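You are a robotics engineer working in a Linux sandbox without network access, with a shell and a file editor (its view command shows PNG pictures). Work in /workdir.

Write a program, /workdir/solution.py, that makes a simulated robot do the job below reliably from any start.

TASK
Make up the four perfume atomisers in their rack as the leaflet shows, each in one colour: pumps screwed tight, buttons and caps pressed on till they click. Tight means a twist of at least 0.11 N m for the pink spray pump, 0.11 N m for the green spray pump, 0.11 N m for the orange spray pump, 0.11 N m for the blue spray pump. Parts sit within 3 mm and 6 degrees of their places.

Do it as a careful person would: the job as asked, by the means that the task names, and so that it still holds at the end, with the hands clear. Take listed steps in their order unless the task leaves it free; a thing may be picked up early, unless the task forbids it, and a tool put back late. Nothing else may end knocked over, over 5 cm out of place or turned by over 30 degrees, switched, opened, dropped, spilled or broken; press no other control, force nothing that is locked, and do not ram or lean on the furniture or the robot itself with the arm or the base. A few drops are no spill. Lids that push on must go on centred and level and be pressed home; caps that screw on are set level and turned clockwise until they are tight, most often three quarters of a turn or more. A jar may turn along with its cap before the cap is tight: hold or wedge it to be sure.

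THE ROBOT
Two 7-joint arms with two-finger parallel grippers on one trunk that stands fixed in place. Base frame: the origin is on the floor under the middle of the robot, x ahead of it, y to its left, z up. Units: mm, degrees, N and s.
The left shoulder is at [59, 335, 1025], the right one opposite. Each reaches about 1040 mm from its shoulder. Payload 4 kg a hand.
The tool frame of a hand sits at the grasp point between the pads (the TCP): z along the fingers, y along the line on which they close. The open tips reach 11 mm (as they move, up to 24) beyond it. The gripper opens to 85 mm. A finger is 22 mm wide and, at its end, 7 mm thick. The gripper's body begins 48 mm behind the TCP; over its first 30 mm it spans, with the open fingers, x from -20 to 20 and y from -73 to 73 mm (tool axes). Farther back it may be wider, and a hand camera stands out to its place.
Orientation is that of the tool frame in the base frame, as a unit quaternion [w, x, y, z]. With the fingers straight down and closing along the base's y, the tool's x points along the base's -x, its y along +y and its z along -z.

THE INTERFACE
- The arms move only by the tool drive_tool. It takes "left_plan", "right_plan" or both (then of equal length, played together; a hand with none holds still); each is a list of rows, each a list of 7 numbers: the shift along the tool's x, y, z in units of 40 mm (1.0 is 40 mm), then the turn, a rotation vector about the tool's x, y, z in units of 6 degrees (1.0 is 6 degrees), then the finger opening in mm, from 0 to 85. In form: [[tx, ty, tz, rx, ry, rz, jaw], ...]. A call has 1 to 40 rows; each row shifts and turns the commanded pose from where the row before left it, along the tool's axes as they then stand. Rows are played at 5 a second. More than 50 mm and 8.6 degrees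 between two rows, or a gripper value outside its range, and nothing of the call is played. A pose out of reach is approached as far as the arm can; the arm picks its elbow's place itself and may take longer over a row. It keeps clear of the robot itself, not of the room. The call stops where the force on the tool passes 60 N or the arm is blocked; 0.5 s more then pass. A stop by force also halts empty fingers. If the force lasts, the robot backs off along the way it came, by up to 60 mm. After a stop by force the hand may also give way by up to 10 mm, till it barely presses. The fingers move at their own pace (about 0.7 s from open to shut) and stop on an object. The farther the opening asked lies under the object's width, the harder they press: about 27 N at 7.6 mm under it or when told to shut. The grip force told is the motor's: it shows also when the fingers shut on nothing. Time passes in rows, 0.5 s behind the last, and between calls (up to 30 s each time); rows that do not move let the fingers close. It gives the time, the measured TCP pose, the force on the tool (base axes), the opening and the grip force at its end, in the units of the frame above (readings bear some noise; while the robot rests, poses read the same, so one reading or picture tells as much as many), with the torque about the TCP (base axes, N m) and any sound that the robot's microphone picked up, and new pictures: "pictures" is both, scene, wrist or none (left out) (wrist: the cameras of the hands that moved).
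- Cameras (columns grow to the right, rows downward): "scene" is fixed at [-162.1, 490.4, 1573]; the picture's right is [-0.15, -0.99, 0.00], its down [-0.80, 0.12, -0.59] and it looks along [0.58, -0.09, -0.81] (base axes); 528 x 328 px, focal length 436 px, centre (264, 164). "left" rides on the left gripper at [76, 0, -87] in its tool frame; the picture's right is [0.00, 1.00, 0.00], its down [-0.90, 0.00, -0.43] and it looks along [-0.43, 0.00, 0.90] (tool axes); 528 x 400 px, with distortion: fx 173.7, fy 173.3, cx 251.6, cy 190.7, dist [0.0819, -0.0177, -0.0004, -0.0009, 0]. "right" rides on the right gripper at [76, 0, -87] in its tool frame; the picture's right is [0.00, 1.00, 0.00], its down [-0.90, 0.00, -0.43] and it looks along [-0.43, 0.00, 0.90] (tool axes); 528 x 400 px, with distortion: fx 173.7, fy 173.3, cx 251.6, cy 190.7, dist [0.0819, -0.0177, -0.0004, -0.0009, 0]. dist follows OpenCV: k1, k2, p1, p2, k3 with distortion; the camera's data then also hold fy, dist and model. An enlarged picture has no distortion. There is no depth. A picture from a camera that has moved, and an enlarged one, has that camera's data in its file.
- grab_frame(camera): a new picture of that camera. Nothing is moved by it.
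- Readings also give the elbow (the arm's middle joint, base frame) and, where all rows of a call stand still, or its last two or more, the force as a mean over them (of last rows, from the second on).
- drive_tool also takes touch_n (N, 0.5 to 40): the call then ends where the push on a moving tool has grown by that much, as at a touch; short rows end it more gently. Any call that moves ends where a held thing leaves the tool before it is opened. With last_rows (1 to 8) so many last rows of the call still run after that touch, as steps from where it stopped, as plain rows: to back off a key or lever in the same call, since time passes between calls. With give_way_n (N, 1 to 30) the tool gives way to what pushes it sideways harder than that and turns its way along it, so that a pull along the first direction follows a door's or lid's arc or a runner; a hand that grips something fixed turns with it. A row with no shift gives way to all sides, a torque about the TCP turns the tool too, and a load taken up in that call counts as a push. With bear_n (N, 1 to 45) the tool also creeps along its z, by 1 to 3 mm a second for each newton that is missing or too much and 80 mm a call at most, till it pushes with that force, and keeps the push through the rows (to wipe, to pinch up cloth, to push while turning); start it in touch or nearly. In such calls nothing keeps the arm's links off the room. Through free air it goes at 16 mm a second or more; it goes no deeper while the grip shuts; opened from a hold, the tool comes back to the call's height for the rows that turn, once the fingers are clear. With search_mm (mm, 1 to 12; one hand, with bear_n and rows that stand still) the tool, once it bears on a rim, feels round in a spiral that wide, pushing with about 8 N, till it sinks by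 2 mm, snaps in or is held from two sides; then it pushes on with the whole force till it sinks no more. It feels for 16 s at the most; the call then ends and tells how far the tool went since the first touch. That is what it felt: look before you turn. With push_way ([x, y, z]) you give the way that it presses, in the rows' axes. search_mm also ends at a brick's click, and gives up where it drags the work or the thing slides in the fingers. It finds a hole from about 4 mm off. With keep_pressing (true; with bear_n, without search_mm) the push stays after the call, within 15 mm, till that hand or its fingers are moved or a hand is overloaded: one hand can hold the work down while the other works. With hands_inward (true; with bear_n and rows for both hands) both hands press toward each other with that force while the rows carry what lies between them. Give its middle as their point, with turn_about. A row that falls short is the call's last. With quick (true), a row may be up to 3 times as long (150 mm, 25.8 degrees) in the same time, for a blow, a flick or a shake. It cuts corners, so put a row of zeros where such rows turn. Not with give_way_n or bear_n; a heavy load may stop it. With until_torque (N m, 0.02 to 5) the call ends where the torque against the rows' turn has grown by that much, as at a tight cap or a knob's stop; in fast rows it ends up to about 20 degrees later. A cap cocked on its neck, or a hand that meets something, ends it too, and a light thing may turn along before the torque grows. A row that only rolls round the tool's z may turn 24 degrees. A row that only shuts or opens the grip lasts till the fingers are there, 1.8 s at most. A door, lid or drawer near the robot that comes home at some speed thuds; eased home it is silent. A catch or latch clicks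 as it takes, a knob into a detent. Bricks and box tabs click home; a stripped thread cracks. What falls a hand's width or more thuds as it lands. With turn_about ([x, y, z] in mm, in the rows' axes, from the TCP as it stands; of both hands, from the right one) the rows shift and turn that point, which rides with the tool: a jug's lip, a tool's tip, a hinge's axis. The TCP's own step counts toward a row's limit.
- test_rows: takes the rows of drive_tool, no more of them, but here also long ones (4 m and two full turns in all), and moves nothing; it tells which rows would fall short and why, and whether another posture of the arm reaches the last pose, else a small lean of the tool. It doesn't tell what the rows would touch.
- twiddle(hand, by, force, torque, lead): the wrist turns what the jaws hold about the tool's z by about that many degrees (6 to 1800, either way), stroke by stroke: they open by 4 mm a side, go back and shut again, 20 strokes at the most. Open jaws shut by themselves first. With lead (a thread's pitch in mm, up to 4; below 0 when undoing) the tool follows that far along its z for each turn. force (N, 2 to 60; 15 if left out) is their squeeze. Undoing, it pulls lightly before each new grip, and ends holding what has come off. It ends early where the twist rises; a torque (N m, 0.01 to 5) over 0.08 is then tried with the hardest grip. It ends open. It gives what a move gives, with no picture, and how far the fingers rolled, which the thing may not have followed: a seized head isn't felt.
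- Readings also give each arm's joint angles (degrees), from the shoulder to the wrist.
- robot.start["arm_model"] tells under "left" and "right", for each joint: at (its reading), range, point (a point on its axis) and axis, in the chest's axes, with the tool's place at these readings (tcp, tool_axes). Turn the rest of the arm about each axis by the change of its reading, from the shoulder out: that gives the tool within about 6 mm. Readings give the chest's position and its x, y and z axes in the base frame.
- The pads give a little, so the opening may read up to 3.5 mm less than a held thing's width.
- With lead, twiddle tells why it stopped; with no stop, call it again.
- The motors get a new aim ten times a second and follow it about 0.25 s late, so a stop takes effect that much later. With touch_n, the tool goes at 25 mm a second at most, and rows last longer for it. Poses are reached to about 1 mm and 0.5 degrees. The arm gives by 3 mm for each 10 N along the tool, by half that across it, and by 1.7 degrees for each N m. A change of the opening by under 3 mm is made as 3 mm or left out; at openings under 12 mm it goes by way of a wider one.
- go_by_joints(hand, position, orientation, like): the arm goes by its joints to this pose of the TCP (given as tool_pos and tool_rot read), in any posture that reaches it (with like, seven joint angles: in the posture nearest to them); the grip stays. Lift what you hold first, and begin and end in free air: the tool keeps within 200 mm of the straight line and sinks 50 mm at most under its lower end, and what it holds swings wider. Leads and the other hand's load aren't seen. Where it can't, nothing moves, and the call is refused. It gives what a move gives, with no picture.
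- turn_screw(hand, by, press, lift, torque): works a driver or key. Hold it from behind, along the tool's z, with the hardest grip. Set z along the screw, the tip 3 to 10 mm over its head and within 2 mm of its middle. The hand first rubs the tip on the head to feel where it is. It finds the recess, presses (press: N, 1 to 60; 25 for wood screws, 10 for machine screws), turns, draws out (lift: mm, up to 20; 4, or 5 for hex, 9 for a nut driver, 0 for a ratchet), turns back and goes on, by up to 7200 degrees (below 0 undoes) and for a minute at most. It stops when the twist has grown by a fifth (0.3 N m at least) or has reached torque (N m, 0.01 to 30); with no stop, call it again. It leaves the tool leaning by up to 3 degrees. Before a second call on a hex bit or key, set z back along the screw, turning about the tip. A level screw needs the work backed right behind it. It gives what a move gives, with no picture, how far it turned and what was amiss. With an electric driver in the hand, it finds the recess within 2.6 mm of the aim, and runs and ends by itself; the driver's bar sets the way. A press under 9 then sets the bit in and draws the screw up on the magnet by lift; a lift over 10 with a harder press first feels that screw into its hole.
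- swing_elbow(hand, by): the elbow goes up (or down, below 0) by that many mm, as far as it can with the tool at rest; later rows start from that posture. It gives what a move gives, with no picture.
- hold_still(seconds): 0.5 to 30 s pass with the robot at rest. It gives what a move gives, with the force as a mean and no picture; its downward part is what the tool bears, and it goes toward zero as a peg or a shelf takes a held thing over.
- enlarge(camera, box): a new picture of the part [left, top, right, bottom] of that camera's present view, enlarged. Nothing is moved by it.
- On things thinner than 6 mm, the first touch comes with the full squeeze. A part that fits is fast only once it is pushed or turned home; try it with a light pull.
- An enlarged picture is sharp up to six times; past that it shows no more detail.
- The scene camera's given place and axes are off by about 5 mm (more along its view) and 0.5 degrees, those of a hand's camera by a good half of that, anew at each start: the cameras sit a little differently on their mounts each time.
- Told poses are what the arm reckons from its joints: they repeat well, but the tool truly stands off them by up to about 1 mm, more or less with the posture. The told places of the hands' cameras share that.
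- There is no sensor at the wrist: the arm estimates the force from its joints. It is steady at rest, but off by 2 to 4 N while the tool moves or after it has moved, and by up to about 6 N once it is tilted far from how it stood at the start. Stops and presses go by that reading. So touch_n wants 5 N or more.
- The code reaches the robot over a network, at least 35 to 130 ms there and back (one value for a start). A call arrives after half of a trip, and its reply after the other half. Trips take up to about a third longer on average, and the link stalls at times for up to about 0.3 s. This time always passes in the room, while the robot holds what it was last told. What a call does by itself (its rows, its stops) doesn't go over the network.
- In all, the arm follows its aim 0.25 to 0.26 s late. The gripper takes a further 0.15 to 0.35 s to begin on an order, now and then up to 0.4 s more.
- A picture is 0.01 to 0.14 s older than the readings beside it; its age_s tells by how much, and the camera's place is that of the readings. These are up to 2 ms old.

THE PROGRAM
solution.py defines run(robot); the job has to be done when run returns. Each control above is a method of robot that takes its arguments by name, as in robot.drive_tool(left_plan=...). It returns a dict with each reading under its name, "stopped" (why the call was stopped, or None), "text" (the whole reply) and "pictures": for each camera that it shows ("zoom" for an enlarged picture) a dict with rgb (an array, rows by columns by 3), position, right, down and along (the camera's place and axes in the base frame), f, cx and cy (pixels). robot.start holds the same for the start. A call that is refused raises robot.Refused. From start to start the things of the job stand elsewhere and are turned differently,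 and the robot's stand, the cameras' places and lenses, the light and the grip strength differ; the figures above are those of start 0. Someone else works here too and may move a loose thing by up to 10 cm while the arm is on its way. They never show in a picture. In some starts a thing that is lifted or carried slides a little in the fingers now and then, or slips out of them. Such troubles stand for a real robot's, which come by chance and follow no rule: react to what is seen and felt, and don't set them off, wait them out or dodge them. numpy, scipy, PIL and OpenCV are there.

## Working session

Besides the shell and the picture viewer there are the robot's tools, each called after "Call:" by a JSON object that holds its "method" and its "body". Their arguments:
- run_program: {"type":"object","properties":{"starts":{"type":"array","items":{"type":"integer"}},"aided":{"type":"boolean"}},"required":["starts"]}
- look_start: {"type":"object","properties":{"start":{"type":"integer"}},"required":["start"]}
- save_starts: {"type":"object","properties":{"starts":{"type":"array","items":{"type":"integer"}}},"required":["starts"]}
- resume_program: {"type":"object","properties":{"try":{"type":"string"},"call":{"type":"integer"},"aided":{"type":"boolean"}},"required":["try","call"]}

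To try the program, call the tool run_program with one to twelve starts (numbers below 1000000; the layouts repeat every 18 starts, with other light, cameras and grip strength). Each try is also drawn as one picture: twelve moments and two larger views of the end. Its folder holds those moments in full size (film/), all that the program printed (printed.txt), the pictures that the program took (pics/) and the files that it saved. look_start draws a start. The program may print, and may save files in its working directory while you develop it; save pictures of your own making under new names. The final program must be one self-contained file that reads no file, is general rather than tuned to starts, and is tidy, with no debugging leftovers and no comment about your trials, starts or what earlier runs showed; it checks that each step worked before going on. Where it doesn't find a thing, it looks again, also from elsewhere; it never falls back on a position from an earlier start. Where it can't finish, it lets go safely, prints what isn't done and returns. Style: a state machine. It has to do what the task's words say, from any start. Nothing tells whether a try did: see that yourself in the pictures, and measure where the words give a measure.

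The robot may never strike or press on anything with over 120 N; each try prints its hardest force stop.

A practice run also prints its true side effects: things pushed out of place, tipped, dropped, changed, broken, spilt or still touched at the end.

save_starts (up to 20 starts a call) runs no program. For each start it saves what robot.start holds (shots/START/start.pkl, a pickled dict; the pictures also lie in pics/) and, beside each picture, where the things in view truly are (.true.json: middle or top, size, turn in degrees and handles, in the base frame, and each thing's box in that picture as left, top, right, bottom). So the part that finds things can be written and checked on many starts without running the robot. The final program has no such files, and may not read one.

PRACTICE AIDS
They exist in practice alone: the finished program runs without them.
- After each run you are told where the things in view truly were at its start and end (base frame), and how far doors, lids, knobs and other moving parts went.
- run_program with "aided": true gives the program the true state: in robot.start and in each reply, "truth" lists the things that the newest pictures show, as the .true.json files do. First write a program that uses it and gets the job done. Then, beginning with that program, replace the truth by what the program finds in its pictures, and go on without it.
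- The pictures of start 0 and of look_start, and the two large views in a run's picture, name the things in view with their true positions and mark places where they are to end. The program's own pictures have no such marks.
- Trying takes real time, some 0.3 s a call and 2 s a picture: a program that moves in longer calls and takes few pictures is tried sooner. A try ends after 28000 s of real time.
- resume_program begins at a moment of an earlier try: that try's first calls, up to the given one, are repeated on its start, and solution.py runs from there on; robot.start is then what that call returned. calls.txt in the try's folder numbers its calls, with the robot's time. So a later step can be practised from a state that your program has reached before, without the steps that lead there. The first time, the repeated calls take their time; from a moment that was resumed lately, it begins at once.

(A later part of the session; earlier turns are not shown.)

```bash
cd /workdir; wc -l src/*; cat src/50_find.py
```

```text
   123 src/10_base.py
   198 src/15_shapes.py
   251 src/20_arm.py
   139 src/30_view.py
   142 src/35_fit.py
    89 src/40_bench.py
   237 src/50_find.py
   140 src/60_pilot.py
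   257 src/65_plan.py
   509 src/70_job.py
  2085 total
# ---------------------------------------------------------------- finding the rack

def blobs(view, mask, z):
    """The patches of a mask: for each its pixels, its place at the height z and its area in square mm."""
    count, labels, stats, centres = cv2.connectedComponentsWithStats(mask.astype(np.uint8))
    for k in range(1, count):
        if stats[k, cv2.CC_STAT_AREA] >= 10:
            point = view.on_level(centres[k], z)
            yield labels == k, point, stats[k, cv2.CC_STAT_AREA] / view.scale(point) ** 2


def dot_colours(view, pose):
    """The colours of the rack's dots from left to right, or None if they don't all show."""
    ring = np.array([toward(angle) for angle in range(0, 360, 30)])
    shown = np.zeros((len(DOTS), len(COLOURS)))
    for i, dot in enumerate(DOTS):
        inside, around = (apply(pose, radius * ring + [dot.x, dot.y, dot.top]) for radius in (4.0, 11.0))
        step = np.median(view.at(view.contrast, inside), axis=0) - np.median(view.at(view.contrast, around), axis=0)
        if view.sees(view.project(inside)).all() and np.linalg.norm(step) > 0.08:
            shown[i] = [view.at(view.tint(colour), inside).mean() for colour in COLOURS]
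    order = max(itertools.permutations(range(len(COLOURS))), key=lambda order: shown[range(len(DOTS)), order].sum())
    return [list(COLOURS)[k] for k in order] if shown[range(len(DOTS)), order].min() > 0.4 else None


def guess_racks(view):
    """Poses of the board that put a row of colour dots on dark wood, each with a score."""
    z = USUAL_BOARD_HEIGHT + RACK.top
    dots = [point for colour in COLOURS for _, point, area in blobs(view, view.tint(colour, True) > 0.5, z)
            if 40 < area < 320 and 350 < np.linalg.norm(point[:2]) < 1000]
    hue, saturation, _ = view.tones
    wood = ((np.abs(wrap(hue - 15.0)) < 25.0) & (saturation > 0.15) & (saturation < 0.65)).astype(np.float32)
    top = np.vstack([grid((-128, 128), (y, y), (RACK.top, RACK.top), 16.0) for y in (-2, 18, 60)])
    for (a, b), (left, right) in itertools.product(itertools.permutations(dots, 2), itertools.combinations(POCKETS, 2)):
        if abs(apart(a, b) / (right - left) - 1) < 0.1 and toward(heading(b - a) + 90.0) @ a > 0:
            pose = shift(*(a + b) / 2) @ turn("z", heading(b - a)) @ shift(-(left + right) / 2, -DOT_Y, -RACK.top)
            points = apply(pose, top)
            wooden = np.mean(view.at(wood, points) * view.sees(view.project(points)))
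            found = sum(any(apart(apply(pose, [x, DOT_Y, 0]), dot) < 8 for dot in dots) for x in POCKETS)
            if found >= 3 and wooden > 0.5:
                yield found + 2 * wooden + (right - left) / 1000, pose


# ---------------------------------------------------------------- finding parts

def ways_to_rest(bench, view, pixel, area):
    """Each kind and stance of a part that could show at this pixel with this area, with poses to try."""
    for kind, ground in itertools.product(KINDS, (*FLOORS, *GROUNDS)):
        if ground is STAND or ground in FLOORS:
            stances = [UPRIGHT] if kind is (PUMP if ground is STAND else VIAL) else []
        else:
            stances = [LYING] if kind is PUMP else [UPRIGHT, LYING]
        for stance in stances if area > 0.5 * kind.radius * kind.height else []:
            level = bench.height(ground)
            point = view.on_level(pixel, level + (kind.radius if stance == LYING else kind.height / 2))
            if ground.side_distance(bench.local(point)) < 0 if ground in FLOORS else bench.ground(point) is ground:
                if stance == LYING:
                    yaws = range(0, 180 if len(kind.coloured) == 1 else 360, 15)
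                else:
                    yaws = range(0, 90, 10) if kind is VIAL else [0]
                yield kind, [resting(kind, stance, [*point[:2], level], yaw) for yaw in yaws]


def match(view, evidence, part, patch):
    """Slide a part's silhouette over a patch of evidence (1 for it, -1 against); returns the area that it explains."""
    rim = max(2, round(2.5 * view.scale(part.middle)))
    pixels = [view.project(cloud) for cloud in part.clouds]
    corner = np.floor(np.vstack(pixels).min(axis=0)) - rim - 1
    size = (np.ceil(np.vstack(pixels).max(axis=0)) - corner + rim + 2).astype(int)
    fine = np.zeros(3 * size[::-1], np.uint8)
    for outline in pixels:
        corners = cv2.convexHull(((outline - corner) * 3 + 1).astype(np.float32))
        cv2.fillConvexPoly(fine, np.round(corners * 16).astype(np.int32), 255, shift=4)
    inside = cv2.resize(fine, tuple(size), interpolation=cv2.INTER_AREA).astype(np.float32) / 255
    left, top, width, height = patch
    first = np.minimum([left, top], [left + width, top + height] - size) - rim
    extent = np.maximum([left + width, top + height], np.array([left, top]) + size) + rim - first
    window = cv2.warpAffine(evidence, np.float32([[1, 0, -first[0]], [0, 1, -first[1]]]), tuple(extent))
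    gains = (cv2.matchTemplate(window, inside, cv2.TM_CCORR)
             - cv2.matchTemplate(np.maximum(window, 0), grown(inside, rim) - inside, cv2.TM_CCORR))
    _, gain, _, place = cv2.minMaxLoc(gains)
    middle = part.middle
    part.pose = shift(*(view.on_level(view.project(middle) + first + place - corner, middle[2]) - middle)) @ part.pose
    return gain


def settle(view, part, blockers=(), reaches=(2.0, 1.2, 0.7, 0.5)):
    """Move a resting part onto its edges; returns the share of its outline that lies on an edge."""
    turns = part.kind is VIAL or part.stance == LYING
    part.pose, support = fit(view, part.kind.coloured, part.pose, shift(*part.middle), [4, 4, 0, 0, 0, 10 * turns],
                             reaches, blockers)
    return support


def is_hollow(view, part):
    """Whether the upper end of a standing button or cap shows the rim of an opening."""
    centre = np.append(part.middle[:2], part.middle[2] + part.kind.height / 2)
    radii = np.arange(0.5, part.kind.radius - 1.0, 0.15)
    rays = np.array([toward(angle) for angle in range(0, 360, 10)])
    profile = view.sample(view.contrast, view.project(centre + radii[:, None] * rays[:, None]))
    steps = np.linalg.norm(gaussian_filter1d(profile, 1.5, axis=1, order=1), axis=2)
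    return np.median(maximum_filter1d(steps, 5, axis=1)[:, 4:-6], axis=0).max() > 0.03


def explain(view, bench, colour, evidence, patch, point, area):
    """The part that best explains a patch of colour, or None."""
    box = cv2.boundingRect(patch.astype(np.uint8))
    gains = {}
    for kind, poses in ways_to_rest(bench, view, view.project(point), area):
        tries = [Part(colour, kind, pose, detail=view.scale(point)) for pose in poses]
        gain, part = max(((match(view, evidence, part, box), part) for part in tries), key=lambda pair: pair[0])
        if not hidden(part.middle[None], view.eye, [(STAND, bench.pose), (RACK, bench.pose)], -2.0)[0]:
            gains[part] = gain
    best = max(gains.values(), default=0.0)
    rivals = [part for part, gain in gains.items() if gain > max(0.6 * best, 0.0)]
    for part in rivals:
        support = settle(view, part)
        filled = np.maximum(evidence, 0)[view.paint(part.clouds) > 0]
        part.score = (gains[part] / best * filled.sum() / max(len(filled), 1) + support) / 2
        part.score += (0.1 * (part.kind is PUMP) if part.stance == UPRIGHT else -0.15 / part.detail)
    return max(rivals, key=lambda part: part.score, default=None)


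def spot_parts(view, bench):
    """The loose parts that a view shows."""
    margin = 3.0 * view.f / (view.eye[2] - bench.pose[2, 3])
    known = [cloud for part in bench.fitted for cloud in part.clouds] + [apply(bench.pose, dot.cloud) for dot in DOTS]
    free = 1 - (view.paint(known, 1.5 * margin) | grown(view.fingers, 2))
    wood = view.paint([apply(bench.pose, solid.cloud) for solid in (RACK, STAND, *BATTENS)], 2 * margin)
    wood |= view.paint([apply(bench.pose, BOARD.cloud)], 2 * margin) - shrunk(
        view.paint([apply(bench.pose, BOARD.cloud[BOARD.cloud[:, 2] == BOARD.top])]), margin)
    tints = {colour: view.tint(colour, wood) for colour in COLOURS}
    plain = 1 - np.minimum(sum(tints.values()) + view.glare, 1.0)
    parts = []
    for colour, tint in tints.items():
        evidence = (tint - 0.6 * plain) * free
        for _ in range(2):
            for patch, point, area in list(blobs(view, evidence > 0, bench.pose[2, 3] + 15.0)):
                part = None
                if 50 < area < 6000 and bench.covers(point):
                    part = explain(view, bench, colour, evidence, patch, point, area)
                if part is None or part.score < 0.4:
                    evidence[patch] = 0
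                    continue
                evidence[view.paint(part.clouds, 2.5 * view.scale(point)) > 0] = 0
                outline = np.vstack(part.clouds)
                if view.sees(view.project(outline), 0).all() and view.at(view.fingers, outline).mean() < 0.05:
                    parts.append(part)
    for part in parts:
        if part.kind in (BUTTON, CAP) and part.stance == UPRIGHT and part.detail > 3 and is_hollow(view, part):
            part.pose = reversed_pose(part)
    return sorted(parts, key=lambda part: part.score)


def colour_share(view, part):
    """How much of a part's silhouette shows its colour, or glare; 1 if the view doesn't show that place."""
    silhouette = (view.paint(part.clouds) > 0) & (view.fingers == 0)
    if not view.sees(view.project(np.vstack(part.clouds))).all() or not silhouette.any():
        return 1.0
    return np.maximum(view.tint(part.colour), 0.5 * view.glare)[silhouette].mean()


def found_again(view, part, blockers):
    """A part as a new view shows it, close to where it was; one that is hidden is taken to have stayed."""
    if len(contour(view, part.kind.coloured, part.pose, blockers)[0]) < 16:
        return part
    seen = replace(part, pose=slide_onto_edges(view, part.kind.coloured, part.pose, 4.5, blockers))
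    if settle(view, seen, blockers) < 0.35 or colour_share(view, seen) < 0.4:
        raise Setback("it is no longer where it was")
    return seen


def take_in(view, bench):
    """Bring the bench's list of loose parts up to date with a view."""
    for part in list(bench.loose):
        if colour_share(view, part) < 0.15 and not hidden(part.middle[None], view.eye, bench.obstacles([part]), 2.0)[0]:
            bench.forget(part)
    for part in spot_parts(view, bench):
        bench.note(part)


# ---------------------------------------------------------------- labels and nozzles

def open_sides(part, eye, turns, bodies):
    """Of these turns of a standing part about its axis, those at which an eye would see its mark."""
    normals = np.array([toward(heading(-part.pose[:3, 1]) + angle) for angle in turns])
    points = apply(part.pose, [0, 0, part.kind.mark[0]]) + part.kind.radius * normals
    seen = ((normals * unit(eye - points)).sum(axis=1) > 0.3) & ~hidden(points, eye, bodies, 3.5)
    return [angle for angle, shows in zip(turns, seen) if shows]


def label_strength(view, colour, pose):
    """From 0 to 1, how clearly a vial at this pose shows lettering on white, and not mirrored in its colour."""
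    z, half = VIAL.mark
    face = apply(pose, grid((-half, half), (-VIAL.radius,) * 2, (z - half, z + half), 0.5))
    level = view.at(view.contrast[..., 0], face).reshape(math.isqrt(len(face)), -1)
    ink = cv2.morphologyEx(level, cv2.MORPH_BLACKHAT, np.ones((9, 9), np.uint8))
    return float(ramp(np.percentile(ink, 90), 0.015, 0.115) * (1 - 0.6 * view.at(view.tint(colour), face).mean()))


def nozzle_strength(view, colour, pose):
    """From 0 to 1, how much colour is missing where the white nozzle of a button at this pose would be."""
    hue, saturation, _ = view.tones
    purity = (saturation * np.cos(np.radians(hue - COLOURS[colour][0]))).astype(np.float32)
    z, half = BUTTON.mark
    nozzle = grid((-half, half), (-BUTTON.radius - NOZZLE.top,) * 2, (z - half, z + half), half / 2)
    usual = max(np.median(view.at(purity, apply(pose, nozzle - 4.2 * UP))), 0.1)
    return float(np.clip(1 - view.at(purity, apply(pose, nozzle)).mean() / usual, 0, 1))


def fit_nozzle(view, part, angle):
    """A button's turn, made more exact on the edges of its nozzle; None if there are no such edges."""
    frame = part.pose @ turn("z", angle) @ shift(z=BUTTON.mark[0])
    guess = frame @ shift(y=-BUTTON.radius) @ turn("x", 90)
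    seen, support = fit(view, [NOZZLE], guess, frame, [0, 0, 0.5, 0, 0, 10], (1.0, 0.7, 0.5, 0.4))
    return angle + rotation_vector(seen @ inverse(guess))[2] if support > 0.6 else None


def find_mark(view, part, turns):
    """The turn of a standing part about its axis that puts its front where the view shows its mark, or None."""
    strength = label_strength if part.kind is VIAL else nozzle_strength
    strengths = np.array([strength(view, part.colour, part.pose @ turn("z", angle)) for angle in turns])
    if strengths.max(initial=0.0) < 0.45:
        return None
    offsets = wrap(np.array(turns) - turns[strengths.argmax()])
    weights = np.maximum(strengths - 0.5 * strengths.max(), 0) * (np.abs(offsets) < 30)
    angle = turns[strengths.argmax()] + np.average(offsets, weights=weights)
    return angle if part.kind is VIAL else fit_nozzle(view, part, angle)


def points_backward(view, part):
    """Whether a lying button's nozzle, which is nearer its top, shows near the end that was taken for its bottom."""
    def palest(pose):
        return max(nozzle_strength(view, part.colour, pose @ turn("z", angle)) for angle in range(0, 360, 10)
                   if -(pose @ turn("z", angle))[2, 1] > 0.3)
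    return palest(reversed_pose(part)) > palest(part.pose)
```

```bash
cd /workdir; cat src/70_job.py
```

```text
# ---------------------------------------------------------------- the job

MOST_SETBACKS = 8
MOST_LOOKS = 16
SURVEYS = (((-330, 0, 330), -130), ((430, 150, -150, -430), -30), ((-480, -240, 0, 240, 480), -190))    # x and y
THREAD_PITCH = 2.0
THREAD_TURN = 1100.0    # after this angle a pump has run down its thread
TIGHT_TORQUE = 0.25     # well over the 0.11 N m asked for, and over the noise of the reading
MISSING, ASKEW, HIGH = "it isn't in its place", "it doesn't face the front", "it isn't screwed down"


class State(Enum):
    FIND_RACK = auto()
    CALIBRATE = auto()
    MEASURE_RACK = auto()
    SURVEY = auto()
    CHOOSE = auto()
    SEEK = auto()
    FACE = auto()
    PICK = auto()
    SET_DOWN = auto()
    INSERT = auto()
    SCREW = auto()
    PRESS = auto()
    CHECK = auto()
    RECOVER = auto()
    FINISH = auto()


FASTENINGS = {VIAL: State.CHECK, PUMP: State.SCREW, BUTTON: State.PRESS, CAP: State.PRESS}


@dataclass(eq=False)
class Step:
    """One part that has to go into the rack."""

    kind: Kind
    colour: str
    setbacks: int = 0
    looks: int = 0
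    trouble: str = "it was not begun"
    turned: float = 0.0           # how far a pump has been screwed
    fastened: bool = False        # whether it has resisted the turn, or clicked
    top_way: np.ndarray = None    # where the top of a part points that was laid down


class Job:
    """The state machine: each state has a method of its name, which returns the next state."""

    def __init__(self, robot):
        readings = dict(robot.start)
        self.robot = robot
        self.arms = [Arm(robot, side, readings) for side in ("left", "right")]
        self.bench = Bench(np.eye(4))
        self.pilot = Pilot(self.arms, self.bench)
        self.planner = Planner(self.pilot, self.bench)
        self.steps = [Step(kind, colour) for kind in KINDS for colour in COLOURS]
        self.step = self.steps[0]
        self.flaws = {}
        self.rack_guesses = []
        self.surveys = 0
        self.part = None        # the part of the present step, once it is found
        self.transfer = None    # its trip, while a hand holds it

    def run(self):
        state = State.FIND_RACK
        while state is not None:
            try:
                state = getattr(self, state.name.lower())()
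            except TROUBLES as setback:
                print(f"{self.step.colour} {self.step.kind.name}, {state.name}: {setback}")
                self.step.setbacks += 1
                self.step.trouble = str(setback)
                state = State.RECOVER

    def choose(self):
        """Take up the next step in the leaflet's order; one that gives trouble waits for the others of its kind."""
        lost = {step.colour for step in self.steps if step.setbacks >= MOST_SETBACKS or step.looks >= MOST_LOOKS}
        steps = [step for step in self.steps if step.colour not in lost]
        if not steps:
            return State.FINISH
        self.step = min(steps, key=lambda step: (KINDS.index(step.kind), step.setbacks // 3))
        if not self.bench.colours:
            return State.FIND_RACK
        self.part = next((part for part in self.bench.atomiser(self.step.colour) if part.kind is self.step.kind), None)
        return State.SEEK if self.part is None else State.CHECK

    # ------------------------------------------------------------ getting to know the bench

    def look(self, points, offset):
        """Bring a camera to an offset, in the board's axes, from some points; returns its arm."""
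        arm = self.pilot.look_from(points, self.bench.pose[:3, :3] @ offset)
        if arm is None:
            raise Setback("no camera gets to see it")
        return arm

    def guess_rack(self):
        """Poses at which the board may lie: where the cameras seem to show it, then all round the hands."""
        views = [View(self.robot.start["pictures"]["scene"])]
        views += [arm.view_of(arm.pose[:3, 3], math.inf) for arm in self.arms]
        guesses = sorted((guess for view in views for guess in guess_racks(view)), key=lambda guess: -guess[0])
        ahead = heading(np.add(self.robot.start["left_tool_pos"], self.robot.start["right_tool_pos"]))
        return [pose for _, pose in guesses[:1]] + [turn("z", ahead + angle - 90) @ shift(0, 680, USUAL_BOARD_HEIGHT)
                                                    for angle in (0, 25, -25, 50, -50)]

    def find_rack(self):
        """Look from high up at the next place where the rack may be."""
        self.rack_guesses = self.rack_guesses or self.guess_rack()
        self.bench.pose = self.rack_guesses.pop(0)
        middle = apply(self.bench.pose, [0, RACK.y, RACK.top])
        view = self.look([middle], [0, -100, 330]).view_of(middle, 240.0)
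        score, pose = max(guess_racks(view), key=lambda guess: guess[0], default=(0.0, None))
        if score < 5.2:
            raise Setback("the rack was not found")
        self.bench.pose = pose
        return State.CALIBRATE

    def calibrate(self):
        """Find how each camera sits on its hand, from two clear pictures of the finger tips."""
        for arm in sorted(self.arms, key=lambda arm: arm not in self.pilot.out):
            for pose in self.pilot.over_plain_board(arm):
                if len(arm.camera_errors) < 2:
                    self.pilot.travel(arm, pose)
                    error = camera_offset(arm.view_of(apply(arm.pose, [0, 0, -5]), 48.0))
                    arm.camera_errors += [] if error is None else [arm.camera_error + error]
        return State.MEASURE_RACK

    def measure_rack(self):
        """Take the rack's place, height and colours from close by."""
        bench = self.bench
        middle = apply(bench.pose, [0, RACK.y, RACK.top])
        dots = apply(bench.pose, [[dot.x, dot.y - 8.0, dot.top] for dot in DOTS])
        view = self.look(dots, [0, 0, 215]).view_of(middle, 105.0)
        pose = slide_onto_edges(view, DOTS + RIMS, bench.pose, 9.0)
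        pose, support = fit(view, DOTS + RIMS, pose, shift(*middle), [5, 5, 10, 0, 0, 2], (3.0, 2.0, 1.2, 0.8, 0.8))
        colours = dot_colours(view, pose)
        if support < 0.5 or colours is None:
            raise Setback("the rack doesn't show clearly")
        bench.pose, bench.colours = pose, colours
        self.steps = [Step(kind, colour) for kind in KINDS for colour in colours]
        return State.SURVEY

    def survey(self):
        """Look over the whole board, from other places each time."""
        places, eye_y = SURVEYS[self.surveys % len(SURVEYS)]
        self.surveys += 1
        for x in places:
            point = apply(self.bench.pose, [x, -20, 0])
            arm = self.pilot.look_from([point], self.bench.pose[:3, :3] @ [0, eye_y + 20, 370])
            if arm is not None:
                take_in(arm.view_of(point, 225.0), self.bench)
        return State.CHOOSE

    # ------------------------------------------------------------ finding a part

    def seek(self):
        """Look closely at where the part was last seen, or at a doubtful thing of its colour."""
        step, bench = self.step, self.bench
        step.looks += 1
        step.trouble = "it was not found"
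        doubtful = [part for part in bench.loose
                    if part.colour == step.colour and part.detail < 3.0 and part.score < 0.75]
        guess = bench.find(step.colour, step.kind) or min(doubtful, key=lambda part: part.score, default=None)
        if guess is None:
            return State.SURVEY
        try:
            arm = self.look([guess.middle], 175.0 * UP)
        finally:
            bench.forget(guess)
        take_in(arm.view_of(guess.middle, 125.0), bench)
        near = [part for part in bench.loose if part.colour == step.colour and apart(part.middle, guess.middle) < 35.0]
        likeliest = max(near, key=lambda part: (part.kind is step.kind, part.score), default=guess)
        view = arm.view_of(likeliest.middle, 42.0)
        for part in near:
            if view.sees(view.project(np.vstack(part.clouds))).all():
                bench.forget(part)
        take_in(view, bench)
        self.part = bench.find(step.colour, step.kind)
        found = self.part is not None and self.part.detail > 3.0 and apart(self.part.middle, guess.middle) < 45.0
        return State.FACE if found else State.CHOOSE

    def face(self):
        """Find out which end of a lying part is its top, or where a standing part has its label or nozzle."""
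        part, step = self.part, self.step
        if part.stance == LYING and len(part.kind.coloured) == 1:
            if step.top_way is not None:
                backward = part.pose[:3, 2] @ step.top_way < 0
            else:
                backward = part.kind is BUTTON and points_backward(self.pilot.out[0].view_of(part.middle, 20.0), part)
            part.pose = reversed_pose(part) if backward else part.pose
        elif part.stance == UPRIGHT and part.kind.mark:
            front = self.find_front(part)
            part.faced = front is not None
            part.pose = part.pose @ turn("z", front or 0.0)
        return State.PICK

    def find_front(self, part):
        """Look at a standing part from its sides; returns the turn from its pose to its true front, or None."""
        turns = list(range(0, 360, 90 if part.kind is VIAL else 4))
        unseen, others = set(turns), self.bench.obstacles([part])
        found, least_slant = None, 180.0
        mark = apply(part.pose, [0, 0, part.kind.mark[0]])
        offsets = [130.0 * toward(heading(-part.pose[:3, 1]) + angle) + 155.0 * UP for angle in range(0, 360, 15)]
        for _ in range(12):
            eye = (self.pilot.out[0].pose @ CAMERA)[:3, 3]
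            wanted = sorted(unseen) if found is None else [found - 30, found, found + 30]
            worth = [len(open_sides(part, mark + offset, wanted, others)) / len(wanted) for offset in offsets]
            best = max(range(len(offsets)), key=lambda i: worth[i] - apart(mark + offsets[i], eye) / 3000)
            offset = offsets.pop(best)
            if not worth[best]:
                break
            if self.pilot.vantage(self.pilot.out[0], [mark], offset) is None:
                continue
            view = self.pilot.look_from([mark], offset).view_of(part.middle, 0.7 * part.kind.height)
            seen = found_again(view, part, others)
            shown = open_sides(seen, view.eye, turns, others)
            unseen -= set(shown)
            angle = find_mark(view, seen, shown)
            slant = 180.0 if angle is None else abs(wrap(heading(-part.pose[:3, 1]) + angle - heading(offset)))
            if slant < least_slant:
                found, least_slant = angle, slant
                if part.kind is VIAL or slant < 40.0:
                    break
            elif found is not None or len(unseen) <= 1:
                break
        if part.kind is BUTTON:
            return found if least_slant < 55.0 else None
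        return unseen.pop() if found is None and len(unseen) == 1 else found

    # ------------------------------------------------------------ carrying

    def pick(self):
        """Take the part, after a last look at it from just above."""
        part, bench = self.part, self.bench
        transfer = self.planner.plan(part, 5.0 + 2.0 * self.step.setbacks)
        arm = transfer.arm
        arm.jaw = transfer.opening
        self.pilot.travel(arm, transfer.hover, then=self.planner.carries(transfer))
        view = arm.view_of(part.middle, 0.6 * part.kind.height + 10.0)
        part.pose = found_again(view, part, bench.obstacles([part])).pose

        arm.line(transfer.hover)
        arm.reach_round(transfer.pick)
        arm.take(transfer.width)

        bench.forget(part)
        self.transfer = transfer
        along, _, deep = (inverse(arm.pose) @ transfer.pick)[:3, 3]    # across, the pads have centred it
        transfer.held = shift(along, 0.0, deep) @ transfer.held
        arm.line(lifted(arm.aim, 45.0 if part.kind is PUMP and part.stance == UPRIGHT else 20.0), 8.0)
        return State.INSERT if transfer.final else State.SET_DOWN

    def feel_hold(self):
        if not self.transfer.arm.holds(self.transfer.width):
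            raise Setback("it is no longer in the fingers")

    def see_hold(self):
        """Look where the part sits in the fingers; returns whether it has slid."""
        transfer, kind = self.transfer, self.part.kind
        middle = apply(transfer.arm.pose @ transfer.held, [0, 0, kind.height / 2])
        transfer.held, slid = seen_in_hand(transfer.arm.view_of(middle, 0.6 * kind.height + 12.0), kind, transfer.held)
        return slid

    def check_hold(self):
        """Make sure that the part is still held as it was taken."""
        self.feel_hold()
        if self.see_hold():
            raise Setback("it has slid in the fingers")

    def let_go(self):
        """Open the fingers and lift them off the part."""
        arm, opening = self.transfer.arm, self.transfer.opening
        self.transfer = None
        arm.grip(opening)
        arm.line(lifted(arm.aim, 35.0), 12.0)

    def set_down(self):
        """Put the part on the board, from where it can be taken in a handier way."""
        transfer, part = self.transfer, self.part
        arm = transfer.arm
        self.pilot.travel(arm, lifted(transfer.put, 36.0), transfer.load, [[transfer.put]])
        self.feel_hold()
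        self.see_hold()
        arm.line(lifted(transfer.put, 8.0), 10.0)
        if arm.lower(lifted(transfer.put, -1.0), 1.5, 6.0) > 6.0:
            raise Setback("something is in its way")
        part.pose, part.faced = transfer.goal, False
        self.step.top_way = part.pose[:3, 2] if part.stance == LYING else None
        self.bench.loose.append(part)
        self.let_go()
        return State.CHOOSE

    def sight_pocket(self, arm, blockers=()):
        """The level shift from where the present step's atomiser, or its empty pocket, is known to where it shows."""
        bench, colour = self.bench, self.step.colour
        pocket, parts = bench.pocket(colour), bench.atomiser(colour)
        if parts:
            view = arm.view_of(apply(pocket, [0, 0, VIAL.height]), 32.0)
            move, support = locate_stack(view, parts, [*blockers, (RACK, bench.pose)])
        else:
            index = bench.colours.index(colour)
            view = arm.view_of(apply(pocket, [0, -10, VIAL.meets]), 42.0)
            move, support = locate(view, [RIMS[index], DOTS[index]], bench.pose, blockers)
        if support < 0.3:
            raise Setback("its place in the rack doesn't look as it should")
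        return shift(*(move @ pocket - pocket)[:3, 3])

    def insert(self):
        """Look at the part and at its place in the rack, and feed it in; a miss gets a second try."""
        transfer, kind = self.transfer, self.part.kind
        arm, seat = transfer.arm, transfer.goal
        arm.sounds = ""
        for search in (3.0, 5.0):
            outlook = stood_back(transfer.put, kind.overhead)
            self.pilot.travel(arm, outlook, transfer.load, [between(outlook, transfer.put)])
            self.check_hold()
            transfer.goal = self.sight_pocket(arm, [(solid, arm.pose @ transfer.held) for solid in kind.solids]) @ seat
            if self.feed(search):
                self.note_fitted()
                if kind in (VIAL, PUMP):
                    self.let_go()
                return FASTENINGS[kind]
        raise Setback("it doesn't go in")

    def feed(self, search):
        """Bring the held part down onto its place, feeling for the way in if it sticks; returns whether it went in."""
        transfer, kind = self.transfer, self.part.kind
        arm, put = transfer.arm, transfer.put
        arm.move(between(arm.aim, lifted(put, kind.overhead), 15.0)
                 + between(lifted(put, kind.overhead), lifted(put, kind.meets + 6.0), 6.0))
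        if kind.fits < kind.meets and arm.lower(lifted(put, kind.fits + 6.0), 4.0, 6.0) > 3.0:
            return False
        for height in (4.5, 3.0):
            miss = (arm.pose @ transfer.held - transfer.goal)[:2, 3]
            arm.play([at_height(shift(*-miss) @ arm.aim, put[2, 3] + kind.fits + height)])
        rest = at_height(arm.aim, put[2, 3] + kind.rests)
        above = arm.lower(lifted(rest, -1.0), 2.0, 6.0) - 1.0
        halfway = (kind.fits - kind.rests) / 2
        self.feel_hold()
        if above > halfway and not arm.clicked:
            arm.press(7.0, search_mm=search)
            above = arm.pose[2, 3] - rest[2, 3]
            if kind is VIAL:    # the search can tip it in the fingers
                self.check_hold()
        return above <= halfway or arm.clicked

    def note_fitted(self):
        self.bench.fitted.append(self.part)
        self.step.turned, self.step.fastened = 0.0, self.part.kind is VIAL
        self.part.pose = self.expected_pose()

    def expected_pose(self):
        """The pose of the present step's part in the rack, by how far it has been fastened."""
        step = self.step
        proud = 0.0 if step.fastened else max(step.kind.rests - THREAD_PITCH * step.turned / 360, 0.0)
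        return self.bench.pocket(step.colour) @ shift(z=step.kind.seat + proud)

    # ------------------------------------------------------------ fastening

    def screw(self):
        """Run the pump down its thread in a light grip, then turn it in a firm one until it has resisted twice."""
        step = self.step
        arm, middle, stroke = self.planner.wrench(step.colour)
        axis = self.bench.pocket(step.colour)[:3, 3]
        sweep = [turned_about(axis, angle, middle) for angle in np.linspace(stroke / 2, -stroke / 2, 9)]
        arm.jaw = 35.0
        self.pilot.travel(arm, stood_back(middle, 55.0), then=[sweep[4::-1] + sweep + sweep[::-1]])
        error = self.sight_pocket(arm)
        axis, first = apply(error, axis), error @ lifted(sweep[0], 1.0)
        arm.line(lifted(first, 40.0))
        arm.reach_round(first)

        resisted = 0
        for _ in range(math.ceil(2 * THREAD_TURN / stroke)):
            firm = step.turned > THREAD_TURN
            arm.take(2 * PUMP.radius, 0.0 if firm else 2 * PUMP.radius - 5.0)
            stopped = arm.play([lifted(turned_about(axis, -angle, first), -THREAD_PITCH * angle / 360)
                                for angle in np.linspace(0, stroke, 25 if firm else 13)[1:]],
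                               **{"until_torque": TIGHT_TORQUE} if firm else {})
            turned = wrap(hand_angles(first)[0] - hand_angles(arm.pose)[0])
            step.turned += turned
            resisted += firm and bool(stopped) and turned < stroke / 2
            arm.grip(35.0)
            if resisted == 2:
                step.fastened = True
                arm.line(lifted(arm.aim, 40.0), 12.0)
                return State.CHECK
            way_back = np.linspace(turned, 0, 2 + int(abs(turned) / 8.3))
            arm.move([turned_about(axis, -angle, first) for angle in way_back])
        raise Setback("it turns without getting tight")

    def press(self):
        """Press a button or cap on till it clicks: in the grip if it is still held, else with the finger tips."""
        if self.transfer is not None:
            self.step.fastened = self.transfer.arm.press_till_click()
            self.let_go()
            return State.CHECK
        arm, middle, _ = self.planner.wrench(self.step.colour)
        top = apply(self.part.pose, [0, 0, self.part.kind.height])
        push = hand_pose(top, *hand_angles(middle)) @ shift(z=-tip_reach(0.0))
        arm.jaw, arm.sounds = 0.0, ""
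        self.pilot.travel(arm, stood_back(push, 50.0))
        push = self.sight_pocket(arm) @ push
        arm.line(lifted(push, 20.0))
        home = abs(arm.lower(lifted(push, -5.0), 2.0, 6.0) - 5.0) < 3.0    # then it may have clicked unheard
        self.step.fastened = arm.press_till_click() or home
        if not self.step.fastened:
            raise Setback("it doesn't click")
        arm.line(lifted(arm.aim, 30.0), 12.0)
        return State.CHECK

    def fault_seen(self, offset):
        """What a look from an offset shows to be wrong with the part in the rack, or None."""
        part, bench = self.part, self.bench
        view = self.look([part.middle], offset).view_of(part.middle, 40.0)
        rack, below = [(RACK, bench.pose)], [other for other in bench.atomiser(part.colour) if other is not part]
        move, support = locate_stack(view, below + [part], rack)
        seen = replace(part, pose=move @ part.pose)
        rivals = {MISSING: below}
        if part.kind is PUMP and self.step.fastened:
            rivals[HIGH] = below + [replace(part, pose=lifted(part.pose, PUMP.rests))]
        supports = {fault: locate_stack(view, parts, rack)[1] if parts else 0.0 for fault, parts in rivals.items()}
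        if support < max(supports.values()) - 0.07:
            return max(supports, key=supports.get)
        if support < 0.3 or colour_share(view, seen) < 0.3:
            return MISSING
        if part.kind is BUTTON:
            settle(view, seen)
        angle = find_mark(view, seen, [0] if part.kind is VIAL else range(-20, 21, 4)) if part.kind.mark else 0.0
        return ASKEW if angle is None or abs(angle) > 6.0 else None

    def check(self):
        """Look at the atomiser from the front; a fault counts only if it shows from a second side too."""
        part, bench, step = self.part, self.bench, self.step
        part.pose = self.expected_pose()
        fault = self.fault_seen([0, -120, 160]) and self.fault_seen([50, -110, 160])
        if fault == ASKEW and part.kind is BUTTON:    # once it has clicked it can't be turned any more
            self.flaws[str(part)] = fault
        elif fault == HIGH:
            step.turned, step.fastened = 0.0, False
            raise Setback(fault)
        elif fault:
            bench.fitted.remove(part)
            bench.loose.append(part)
            raise Setback(fault)
        if not step.fastened:
            return FASTENINGS[part.kind]
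        self.steps.remove(step)
        return State.CHOOSE

    # ------------------------------------------------------------ ending

    def recover(self):
        """Put down what is held, and get the hands into free air."""
        for arm, action in itertools.product(self.pilot.out, (self.carry_back, self.put_down, self.rise)):
            try:
                arm.rest()
                arm.aim = arm.pose
                action(arm)
            except TROUBLES as setback:
                print(setback)
        self.transfer = None
        return State.CHOOSE

    def is_carried(self):
        return self.transfer is not None and self.part not in self.bench.fitted

    def carry_back(self, arm):
        if self.is_carried() and arm.is_loaded:
            self.see_hold()
            self.pilot.travel(arm, lifted(self.transfer.pick, 48.0), self.transfer.load, [[self.transfer.pick]])

    def put_down(self, arm):
        """Lower a held part till it touches, and note where it is to be looked for."""
        if not self.is_carried():
            return
        transfer, part, bench = self.transfer, self.part, self.bench
        if arm.is_loaded:
            level = transfer.pick[2, 3] - 5.0
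            if arm.lower(at_height(arm.aim, level), 3.0, 6.0) > 8.5 and part.kind is PUMP and part.stance == UPRIGHT:
                arm.press(7.0, search_mm=5.0)    # its tube has missed the hole in the stand
                arm.lower(at_height(arm.aim, level), 3.0, 6.0)
        pose = arm.pose @ transfer.held
        if transfer.final and apart(pose[:3, 3], transfer.goal[:3, 3]) < 8.0:
            self.note_fitted()
        else:
            part.pose, part.faced = set_on(part.kind, pose, bench.under(pose[:3, 3])), False
            bench.loose.append(part)

    @staticmethod
    def rise(arm):
        arm.grip(min(max(arm.gap + 10.0, arm.jaw), OPEN))
        arm.line(lifted(arm.aim, 40.0), 12.0)

    def finish(self):
        for arm in list(self.pilot.out):
            try:
                self.pilot.park(arm)
            except TROUBLES as setback:
                print(setback)
        self.flaws.update({f"{step.colour} {step.kind.name}": step.trouble for step in self.steps})
        for name, trouble in self.flaws.items():
            print(f"Not done: the {name}; {trouble}.")
        if not self.flaws:
            print("All four atomisers are made up.")


def run(robot):
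    Job(robot).run()
```

```bash
cd /workdir; cat src/30_view.py src/40_bench.py; ls dev; cat dev/pm.py dev/un.py dev/off.py; ls runs/033_start143 ; ls runs/033_start143/pics | tail -60 | tr '\n' ' '
```

```text
# ---------------------------------------------------------------- pictures

# For each colour: its hue, the hue's tolerance, and the least saturation on plain ground and on wood.
COLOURS = {"pink": (338.0, 22.0, 0.14, 0.25), "green": (128.0, 42.0, 0.11, 0.15),
           "orange": (27.0, 14.0, 0.3, 0.62), "blue": (218.0, 26.0, 0.18, 0.2)}


def ramp(values, low, high):
    return np.clip((values - low) / (high - low), 0.0, 1.0)


class View:
    """An undistorted picture with its camera; a hand's view also knows where its fingers were."""

    def __init__(self, picture, arm=None):
        self.rgb = np.asarray(picture["rgb"], np.float32)
        self.f = picture["f"]
        self.centre = np.array([picture["cx"], picture["cy"]]) - 0.5
        self.camera = shift(*picture["position"])
        axes = np.array([picture["right"], picture["down"], picture["along"]], float).T
        self.camera[:3, :3] = Rotation.from_matrix(axes).as_matrix()
        self.tool, self.gap = (arm.pose, arm.gap) if arm else (None, None)
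        if arm:
            self.camera[:3, 3] += self.tool[:3, :3] @ arm.camera_error

    @property
    def eye(self):
        return self.camera[:3, 3]

    def project(self, points):
        local = (np.asarray(points, float) - self.eye) @ self.camera[:3, :3]
        return self.centre + self.f * local[..., :2] / np.maximum(local[..., 2:], 1.0)

    def on_level(self, pixels, z):
        """Where the lines of sight through these pixels meet the height z."""
        flat = (np.asarray(pixels, float) - self.centre) / self.f
        rays = np.concatenate([flat, np.ones_like(flat[..., :1])], axis=-1) @ self.camera[:3, :3].T
        return self.eye + rays * ((z - self.eye[2]) / np.minimum(rays[..., 2:], -1e-3))

    def scale(self, point):
        """Pixels for each millimetre at a point."""
        return self.f / max((point - self.eye) @ self.camera[:3, 2], 1.0)

    def sees(self, pixels, border=2.0):
        rows, columns = self.rgb.shape[:2]
        return np.all((pixels >= border) & (pixels <= np.array([columns, rows]) - 1 - border), axis=-1)

    def sample(self, image, pixels):
        """Bilinear samples of an image at pixels given as an n x m x 2 array."""
        pixels = np.asarray(pixels, np.float32)
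        return cv2.remap(image, pixels[..., 0], pixels[..., 1], cv2.INTER_LINEAR, borderMode=cv2.BORDER_REPLICATE)

    def at(self, image, points):
        """An image's values where these points appear."""
        return self.sample(image, self.project(points)[None])[0]

    def paint(self, clouds, grow=0):
        """A mask of what the convex hulls of these point clouds cover, grown by some pixels."""
        mask = np.zeros(self.rgb.shape[:2], np.uint8)
        for cloud in clouds:
            corners = cv2.convexHull(np.clip(self.project(cloud), -1e4, 1e4).astype(np.float32))
            cv2.fillConvexPoly(mask, np.round(corners * 16).astype(np.int32), 1, shift=4)
        return grown(mask, grow)

    @cached_property
    def fingers(self):
        return self.paint([] if self.tool is None else [apply(self.tool, cloud) for cloud in finger_clouds(self.gap)])

    @cached_property
    def tones(self):
        """Hue, saturation and brightness, after the colour cast is taken out."""
        smooth = cv2.GaussianBlur(self.rgb, (0, 0), 0.7)
        top = smooth.max(axis=2)
        grey = (top > 60) & (top < 245) & (top - smooth.min(axis=2) < 0.25 * top)
        if grey.mean() > 0.1:
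            cast = np.median(smooth[grey] / smooth[grey].mean(axis=1, keepdims=True), axis=0)
            smooth = smooth / cast.astype(np.float32)
        hue, saturation, brightness = cv2.split(cv2.cvtColor(smooth, cv2.COLOR_RGB2HSV))
        return hue, saturation * brightness / (brightness + 8.0), brightness

    def tint(self, colour, wood=0):
        """From 0 to 1, how surely each pixel has a colour; `wood` marks where the ground is wooden."""
        hue, saturation, _ = self.tones
        middle, tolerance, on_plain, on_wood = COLOURS[colour]
        least = np.where(wood, on_wood, on_plain)
        near = ramp(np.abs(wrap(hue - middle)), 1.2 * tolerance, 0.8 * tolerance)
        return (near * ramp(saturation, least - 0.05, least + 0.05)).astype(np.float32)

    @cached_property
    def glare(self):
        return ramp(self.rgb.max(axis=2), 235.0, 250.0)

    @cached_property
    def contrast(self):
        """Brightness and two colour differences, on a scale on which shade counts for little."""
        level = np.log(cv2.GaussianBlur(self.rgb, (0, 0), 0.7) + 20.0)
        return level @ np.array([[0.2, 0.7, 0.4], [0.2, -0.7, 0.4], [0.2, 0.0, -0.8]], np.float32)

    def outline(self, cloud, count):
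        """Points on the outline of a convex cloud, and their outward normals in the picture."""
        pixels = self.project(cloud)
        order = cv2.convexHull(pixels.astype(np.float32), returnPoints=False)[:, 0]
        order = np.append(order, order[0])
        sides = np.diff(pixels[order], axis=0)
        run = np.concatenate([[0], np.cumsum(np.linalg.norm(sides, axis=1))])
        places = (np.arange(count) + 0.5) / count * run[-1]
        points = np.column_stack([np.interp(places, run, cloud[order, k]) for k in range(3)])
        normals = unit(sides[np.minimum(np.searchsorted(run, places) - 1, len(sides) - 1)]) @ [[0, -1], [1, 0]]
        return points, normals

    def slopes(self, pixels, normals, offsets, image):
        """The slope of an image along each normal, at offsets that lie half a pixel apart."""
        lines = pixels[:, None] + offsets[:, None] * normals[:, None]
        across = (normals @ [[0, -1], [1, 0]])[:, None]
        profile = sum(self.sample(image, lines + side * across) for side in (-1.5, 0.0, 1.5)) / 3
        return gaussian_filter1d(profile, 2.0, axis=1, order=1)

    def edges(self, pixels, normals, reach, image=None):
        """Along each normal, the offset of the strongest edge within `reach` pixels, and its strength.

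        With an image of its own, only edges at which that image falls outward count.
        """
        offsets = np.arange(-reach - 3.0, reach + 3.01, 0.5)
        slope = self.slopes(pixels, normals, offsets, self.contrast if image is None else image)
        strength = np.linalg.norm(slope, axis=2) if image is None else np.maximum(-slope, 0.0)
        best = (strength * np.exp(-0.5 * (offsets / (reach + 1.0)) ** 2))[:, 5:-5].argmax(axis=1) + 5
        before, peak, after = (strength[np.arange(len(best)), best + k] for k in (-1, 0, 1))
        fine = np.clip(0.5 * (before - after) / np.minimum(before - 2 * peak + after, -1e-9), -1, 1)
        return offsets[best] + 0.5 * fine, peak


def grown(mask, pixels):
    return cv2.dilate(mask, cv2.getStructuringElement(cv2.MORPH_ELLIPSE, (2 * round(pixels) + 1,) * 2))


def shrunk(mask, pixels):
    return 1 - grown(1 - mask, pixels)


# ---------------------------------------------------------------- the work board

USUAL_BOARD_HEIGHT = 758.0    # only the first guess; the rack's size in the pictures gives the true height
POCKETS = (-96.0, -32.0, 32.0, 96.0)
POCKET_Y, DOT_Y = 38.0, 7.0
TABLE = block(900, 600, -80, -18)
BOARD = block(365, 170, -18, 0)
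RACK = Solid(135, 37.5, 5, 0, 28, y=30)
STAND = block(98, 13, 0, 45, x=260.5, y=20)
BATTENS = [block(81, 47, 0, 13, y=30), block(144, 22, 0, 13, y=30)]
LEAFLET = block(260, 100, -18, 270, y=308)
DOTS = [cylinder(7, RACK.top, RACK.top, x=x, y=DOT_Y) for x in POCKETS]
RIMS = [block(14.6, 14.6, RACK.top, RACK.top, x=x, y=POCKET_Y) for x in POCKETS]
FLOORS = [block(6, 6, 0, 10, x=x, y=POCKET_Y) for x in POCKETS]
GROUNDS = (STAND, RACK, BOARD, TABLE)    # what a part can rest on


class Bench:
    """The work board and what is on it. Its frame has x along the rack and y away from the robot."""

    def __init__(self, pose, colours=()):
        self.pose = pose
        self.colours = colours    # of the rack's dots, from left to right
        self.loose = []
        self.fitted = []

    def local(self, points):
        return apply(inverse(self.pose), points)

    def pocket(self, colour):
        """The pose of a colour's vial in its pocket."""
        floor = FLOORS[self.colours.index(colour)]
        return self.pose @ shift(floor.x, floor.y, floor.top)

    def atomiser(self, colour):
        """The parts of a colour that are in the rack."""
        return [part for part in self.fitted if part.colour == colour]

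    def ground(self, point):
        local = self.local(point)
        return next((solid for solid in GROUNDS if solid.side_distance(local) < 0), TABLE)

    def height(self, ground):
        return self.pose[2, 3] + ground.top

    def under(self, point):
        return np.array([point[0], point[1], self.height(self.ground(point))])

    def covers(self, point):
        """Whether a point lies where a part could be."""
        x, y, _ = self.local(point)
        return abs(x) < 620 and -290 < y < (195 if abs(x) < 280 else 290)

    def bodies(self, but=()):
        return [body for part in self.loose + self.fitted if part not in but for body in part.bodies]

    def obstacles(self, but=(), support=None):
        """The fixtures and the parts. Fingers may come close to a support, so that one counts as a little lower."""
        return self.bodies(but) + [(solid, lifted(self.pose, -6.0 * (solid is support)))
                                   for solid in (TABLE, BOARD, RACK, STAND, LEAFLET, *BATTENS)]

    def find(self, colour, kind):
        """The most trustworthy sighting of a loose part, or None."""
        sightings = [part for part in self.loose if part.colour == colour and part.kind is kind]
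        return max(sightings, key=lambda part: part.score + 0.03 * part.detail, default=None)

    def note(self, part):
        """Keep a sighting in place of those that it overlaps, unless the same thing was seen better before."""
        near = [other for other in self.loose
                if apart(other.middle, part.middle) < 0.8 * (other.kind.radius + part.kind.radius)]
        if not any(other.colour == part.colour and other.detail > 1.5 * part.detail for other in near):
            self.loose = [other for other in self.loose if other not in near] + [part]

    def forget(self, part):
        self.loose = [other for other in self.loose if other is not part]


def clearance(points, bodies, enough=20.0):
    """The least distance between some points and some bodies, up to `enough`."""
    low, high = points.min(axis=0) - enough, points.max(axis=0) + enough
    least = enough
    for solid, pose in bodies:
        corners = apply(pose, solid.corners)
        if (corners.max(axis=0) > low).all() and (corners.min(axis=0) < high).all():
            near = points[points[:, 2] < corners[:, 2].max() + enough]
            least = solid.distance((near - pose[:3, 3]) @ pose[:3, :3]).min(initial=least)
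    return least


a.png
alignlog.py
b.png
ba.pkl
ba.py
btn2.py
btnyaw.py
build.sh
devlib.py
dims.py
e1.py
e2.py
e3.py
e4.py
e5.py
e6.py
elib.py
endbtn.py
endbtn2.py
facet.py
fakeslide.py
feed.py
fing.py
full.py
gripx.py
gripy.py
gripz.py
hand.py
held_ds.py
held_show.py
held_stat.py
hold.py
ins.py
ins2.py
kin0.py
kin1.py
lab.py
m0.png
m1.png
m2.png
mock.py
mockall.sh
mont.py
noz2.py
noz3.py
noz4.py
off.py
p1.py
p2.py
p3.py
p4.py
ph.py
ph2.py
plib.py
pm.py
pumpyaw.py
rect.py
roll.py
scr.py
seg.sh
showlog.py
skew.py
slides.py
snap.py
sup.py
t1.py
t10.py
t11.py
t12.py
t13.py
t14.py
t15.py
t16.py
t17.py
t2.py
t3.py
t4.py
t5.py
t6.py
t7.py
t8.py
t9.py
tab.py
turnbtn.py
un.py
vials.py
wide.py
yaw.py
import sys,glob,json,os
from PIL import Image,ImageDraw
def picmap(d):
    calls=[int(l.split()[0]) for l in open(f'/workdir/runs/{d}/calls.txt') if 'enlarge' in l]
    fs=sorted(glob.glob(f'/workdir/runs/{d}/pics/*_zoom.png'),key=lambda f:int(os.path.basename(f).split('_')[0]))
    return dict(zip(calls,fs))
if __name__=='__main__':
    d=sys.argv[1]; M=picmap(d); ns=[int(x) for x in sys.argv[2:]]; cols=3 if len(ns)>4 else 2; W,H=(440,333) if cols==3 else (528,400)
    im=Image.new('RGB',(cols*W,((len(ns)+cols-1)//cols)*H))
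    for k,n in enumerate(ns):
        p=Image.open(M[n]).convert('RGB').resize((W,H)); ImageDraw.Draw(p).text((4,4),str(n),fill='yellow'); im.paste(p,(k%cols*W,k//cols*H))
    im.save('/workdir/dev/a.png')
exec(open('/workdir/dev/off.py').read())
sys.path.insert(0,'/workdir/dev')
from pm import picmap
def _rel():
    q=load('023_start110')[5]; return inverse(q['tool'])@View(dict(q['pic'],rgb=np.zeros((2,2,3)))).camera
REL=_rel()
def uview(d,call,gap,err=(0,0,0)):
    f=picmap(d)[call]; p=json.load(open(f[:-4]+'.json')); p['rgb']=np.array(Image.open(f).convert('RGB'))
    tool=View(p).camera@inverse(REL)
    return View(p,FA(tool,gap,err))
import glob,os,pickle,sys,json,re
exec(''.join(open(f).read() for f in sorted(glob.glob('/workdir/src/*.py'))))
np.set_printoptions(precision=2,suppress=True,linewidth=200)
from PIL import Image,ImageDraw
class FA:
    def __init__(s,pose,gap,err): s.pose,s.gap,s.camera_error=pose,gap,np.array(err,float)
def load(d):
    L=pickle.load(open(f'/workdir/runs/{d}/log.pkl','rb'))
    if 'pic' not in L[0]:
        out=[]
        for q in L:
            if 'f' not in q or 'dist' in q: continue
            T=shift(*q['tp']);T[:3,:3]=q['tR']
            out.append(dict(pic=q,tag=q['tag'],side=q['side'],tool=T,gap=q['gap'],err=np.zeros(3),truth=q['truth'],i=len(out)+1))
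        return out
    fs=sorted(glob.glob(f'/workdir/runs/{d}/pics/*_zoom.png'),key=lambda f:int(os.path.basename(f).split('_')[0]))
    for i,q in enumerate(L): q['i']=i+1; q['file']=fs[len(fs)-len(L)+i]
    return L
def view(q,err=None):
    p=dict(q['pic'])
    if 'rgb' not in p: p['rgb']=np.array(Image.open(q['file']).convert('RGB'))
    return View(p,FA(q['tool'],q['gap'],q['err'] if err is None else err))
def truth(L): return {t['name']:t for q in L[::-1] for t in (q['truth'] or [])}
def true_board(T):
    po=np.array(T['orange spray pump']['centre']); a=T['orange spray pump']['yaw']
    c=apply(shift(*po)@turn('z',a),[-178,-20,0]); l=turn('z',-a)[:3,:3]@c
    l[0]=round(l[0]/50)*50; l[1]=686+round((l[1]-686)/50)*50; l[2]=758
    return turn('z',a)@shift(*l)
def draw(v,pts=(),sc=1,text='',crop=None):
    im=cv2.resize(v.rgb.astype(np.uint8),None,fx=sc,fy=sc,interpolation=cv2.INTER_CUBIC)
    for P,c in pts:
        for p in P: cv2.circle(im,tuple(np.round(((p+.5)*sc-.5)*16).astype(int).tolist()),12,c,-1,cv2.LINE_AA,4)
    if crop is not None:
        c,h=crop; im=cv2.getRectSubPix(im,(2*h,2*h),tuple((np.array(c)*sc).tolist()))
    cv2.putText(im,text,(2,12),0,.4,(255,255,0),1); return im
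def mont(ims,cols,f='/workdir/dev/a.png'):
    w=max(i.shape[1] for i in ims);h=max(i.shape[0] for i in ims)
    M=Image.new('RGB',(w*cols,h*((len(ims)+cols-1)//cols)))
    for k,i in enumerate(ims): M.paste(Image.fromarray(i),(w*(k%cols),h*(k//cols)))
    M.save(f)
calls.txt
film
film.png
pics
printed.txt
solution.py
553_zoom.json 553_zoom.png 559_zoom.json 559_zoom.png 560_zoom.json 560_zoom.png 572_zoom.json 572_zoom.png 575_zoom.json 575_zoom.png 576_zoom.json 576_zoom.png 578_zoom.json 578_zoom.png 580_zoom.json 580_zoom.png 582_zoom.json 582_zoom.png 588_zoom.json 588_zoom.png 589_zoom.json 589_zoom.png 600_zoom.json 600_zoom.png 602_zoom.json 602_zoom.png 603_zoom.json 603_zoom.png 605_zoom.json 605_zoom.png 612_zoom.json 612_zoom.png 613_zoom.json 613_zoom.png 625_zoom.json 625_zoom.png 627_zoom.json 627_zoom.png 628_zoom.json 628_zoom.png 630_zoom.json 630_zoom.png 636_zoom.json 636_zoom.png 637_zoom.json 637_zoom.png 649_zoom.json 649_zoom.png 652_zoom.json 652_zoom.png 653_zoom.json 653_zoom.png 655_zoom.json 655_zoom.png 661_zoom.json 661_zoom.png 662_zoom.json 662_zoom.png 674_zoom.json 674_zoom.png 
```

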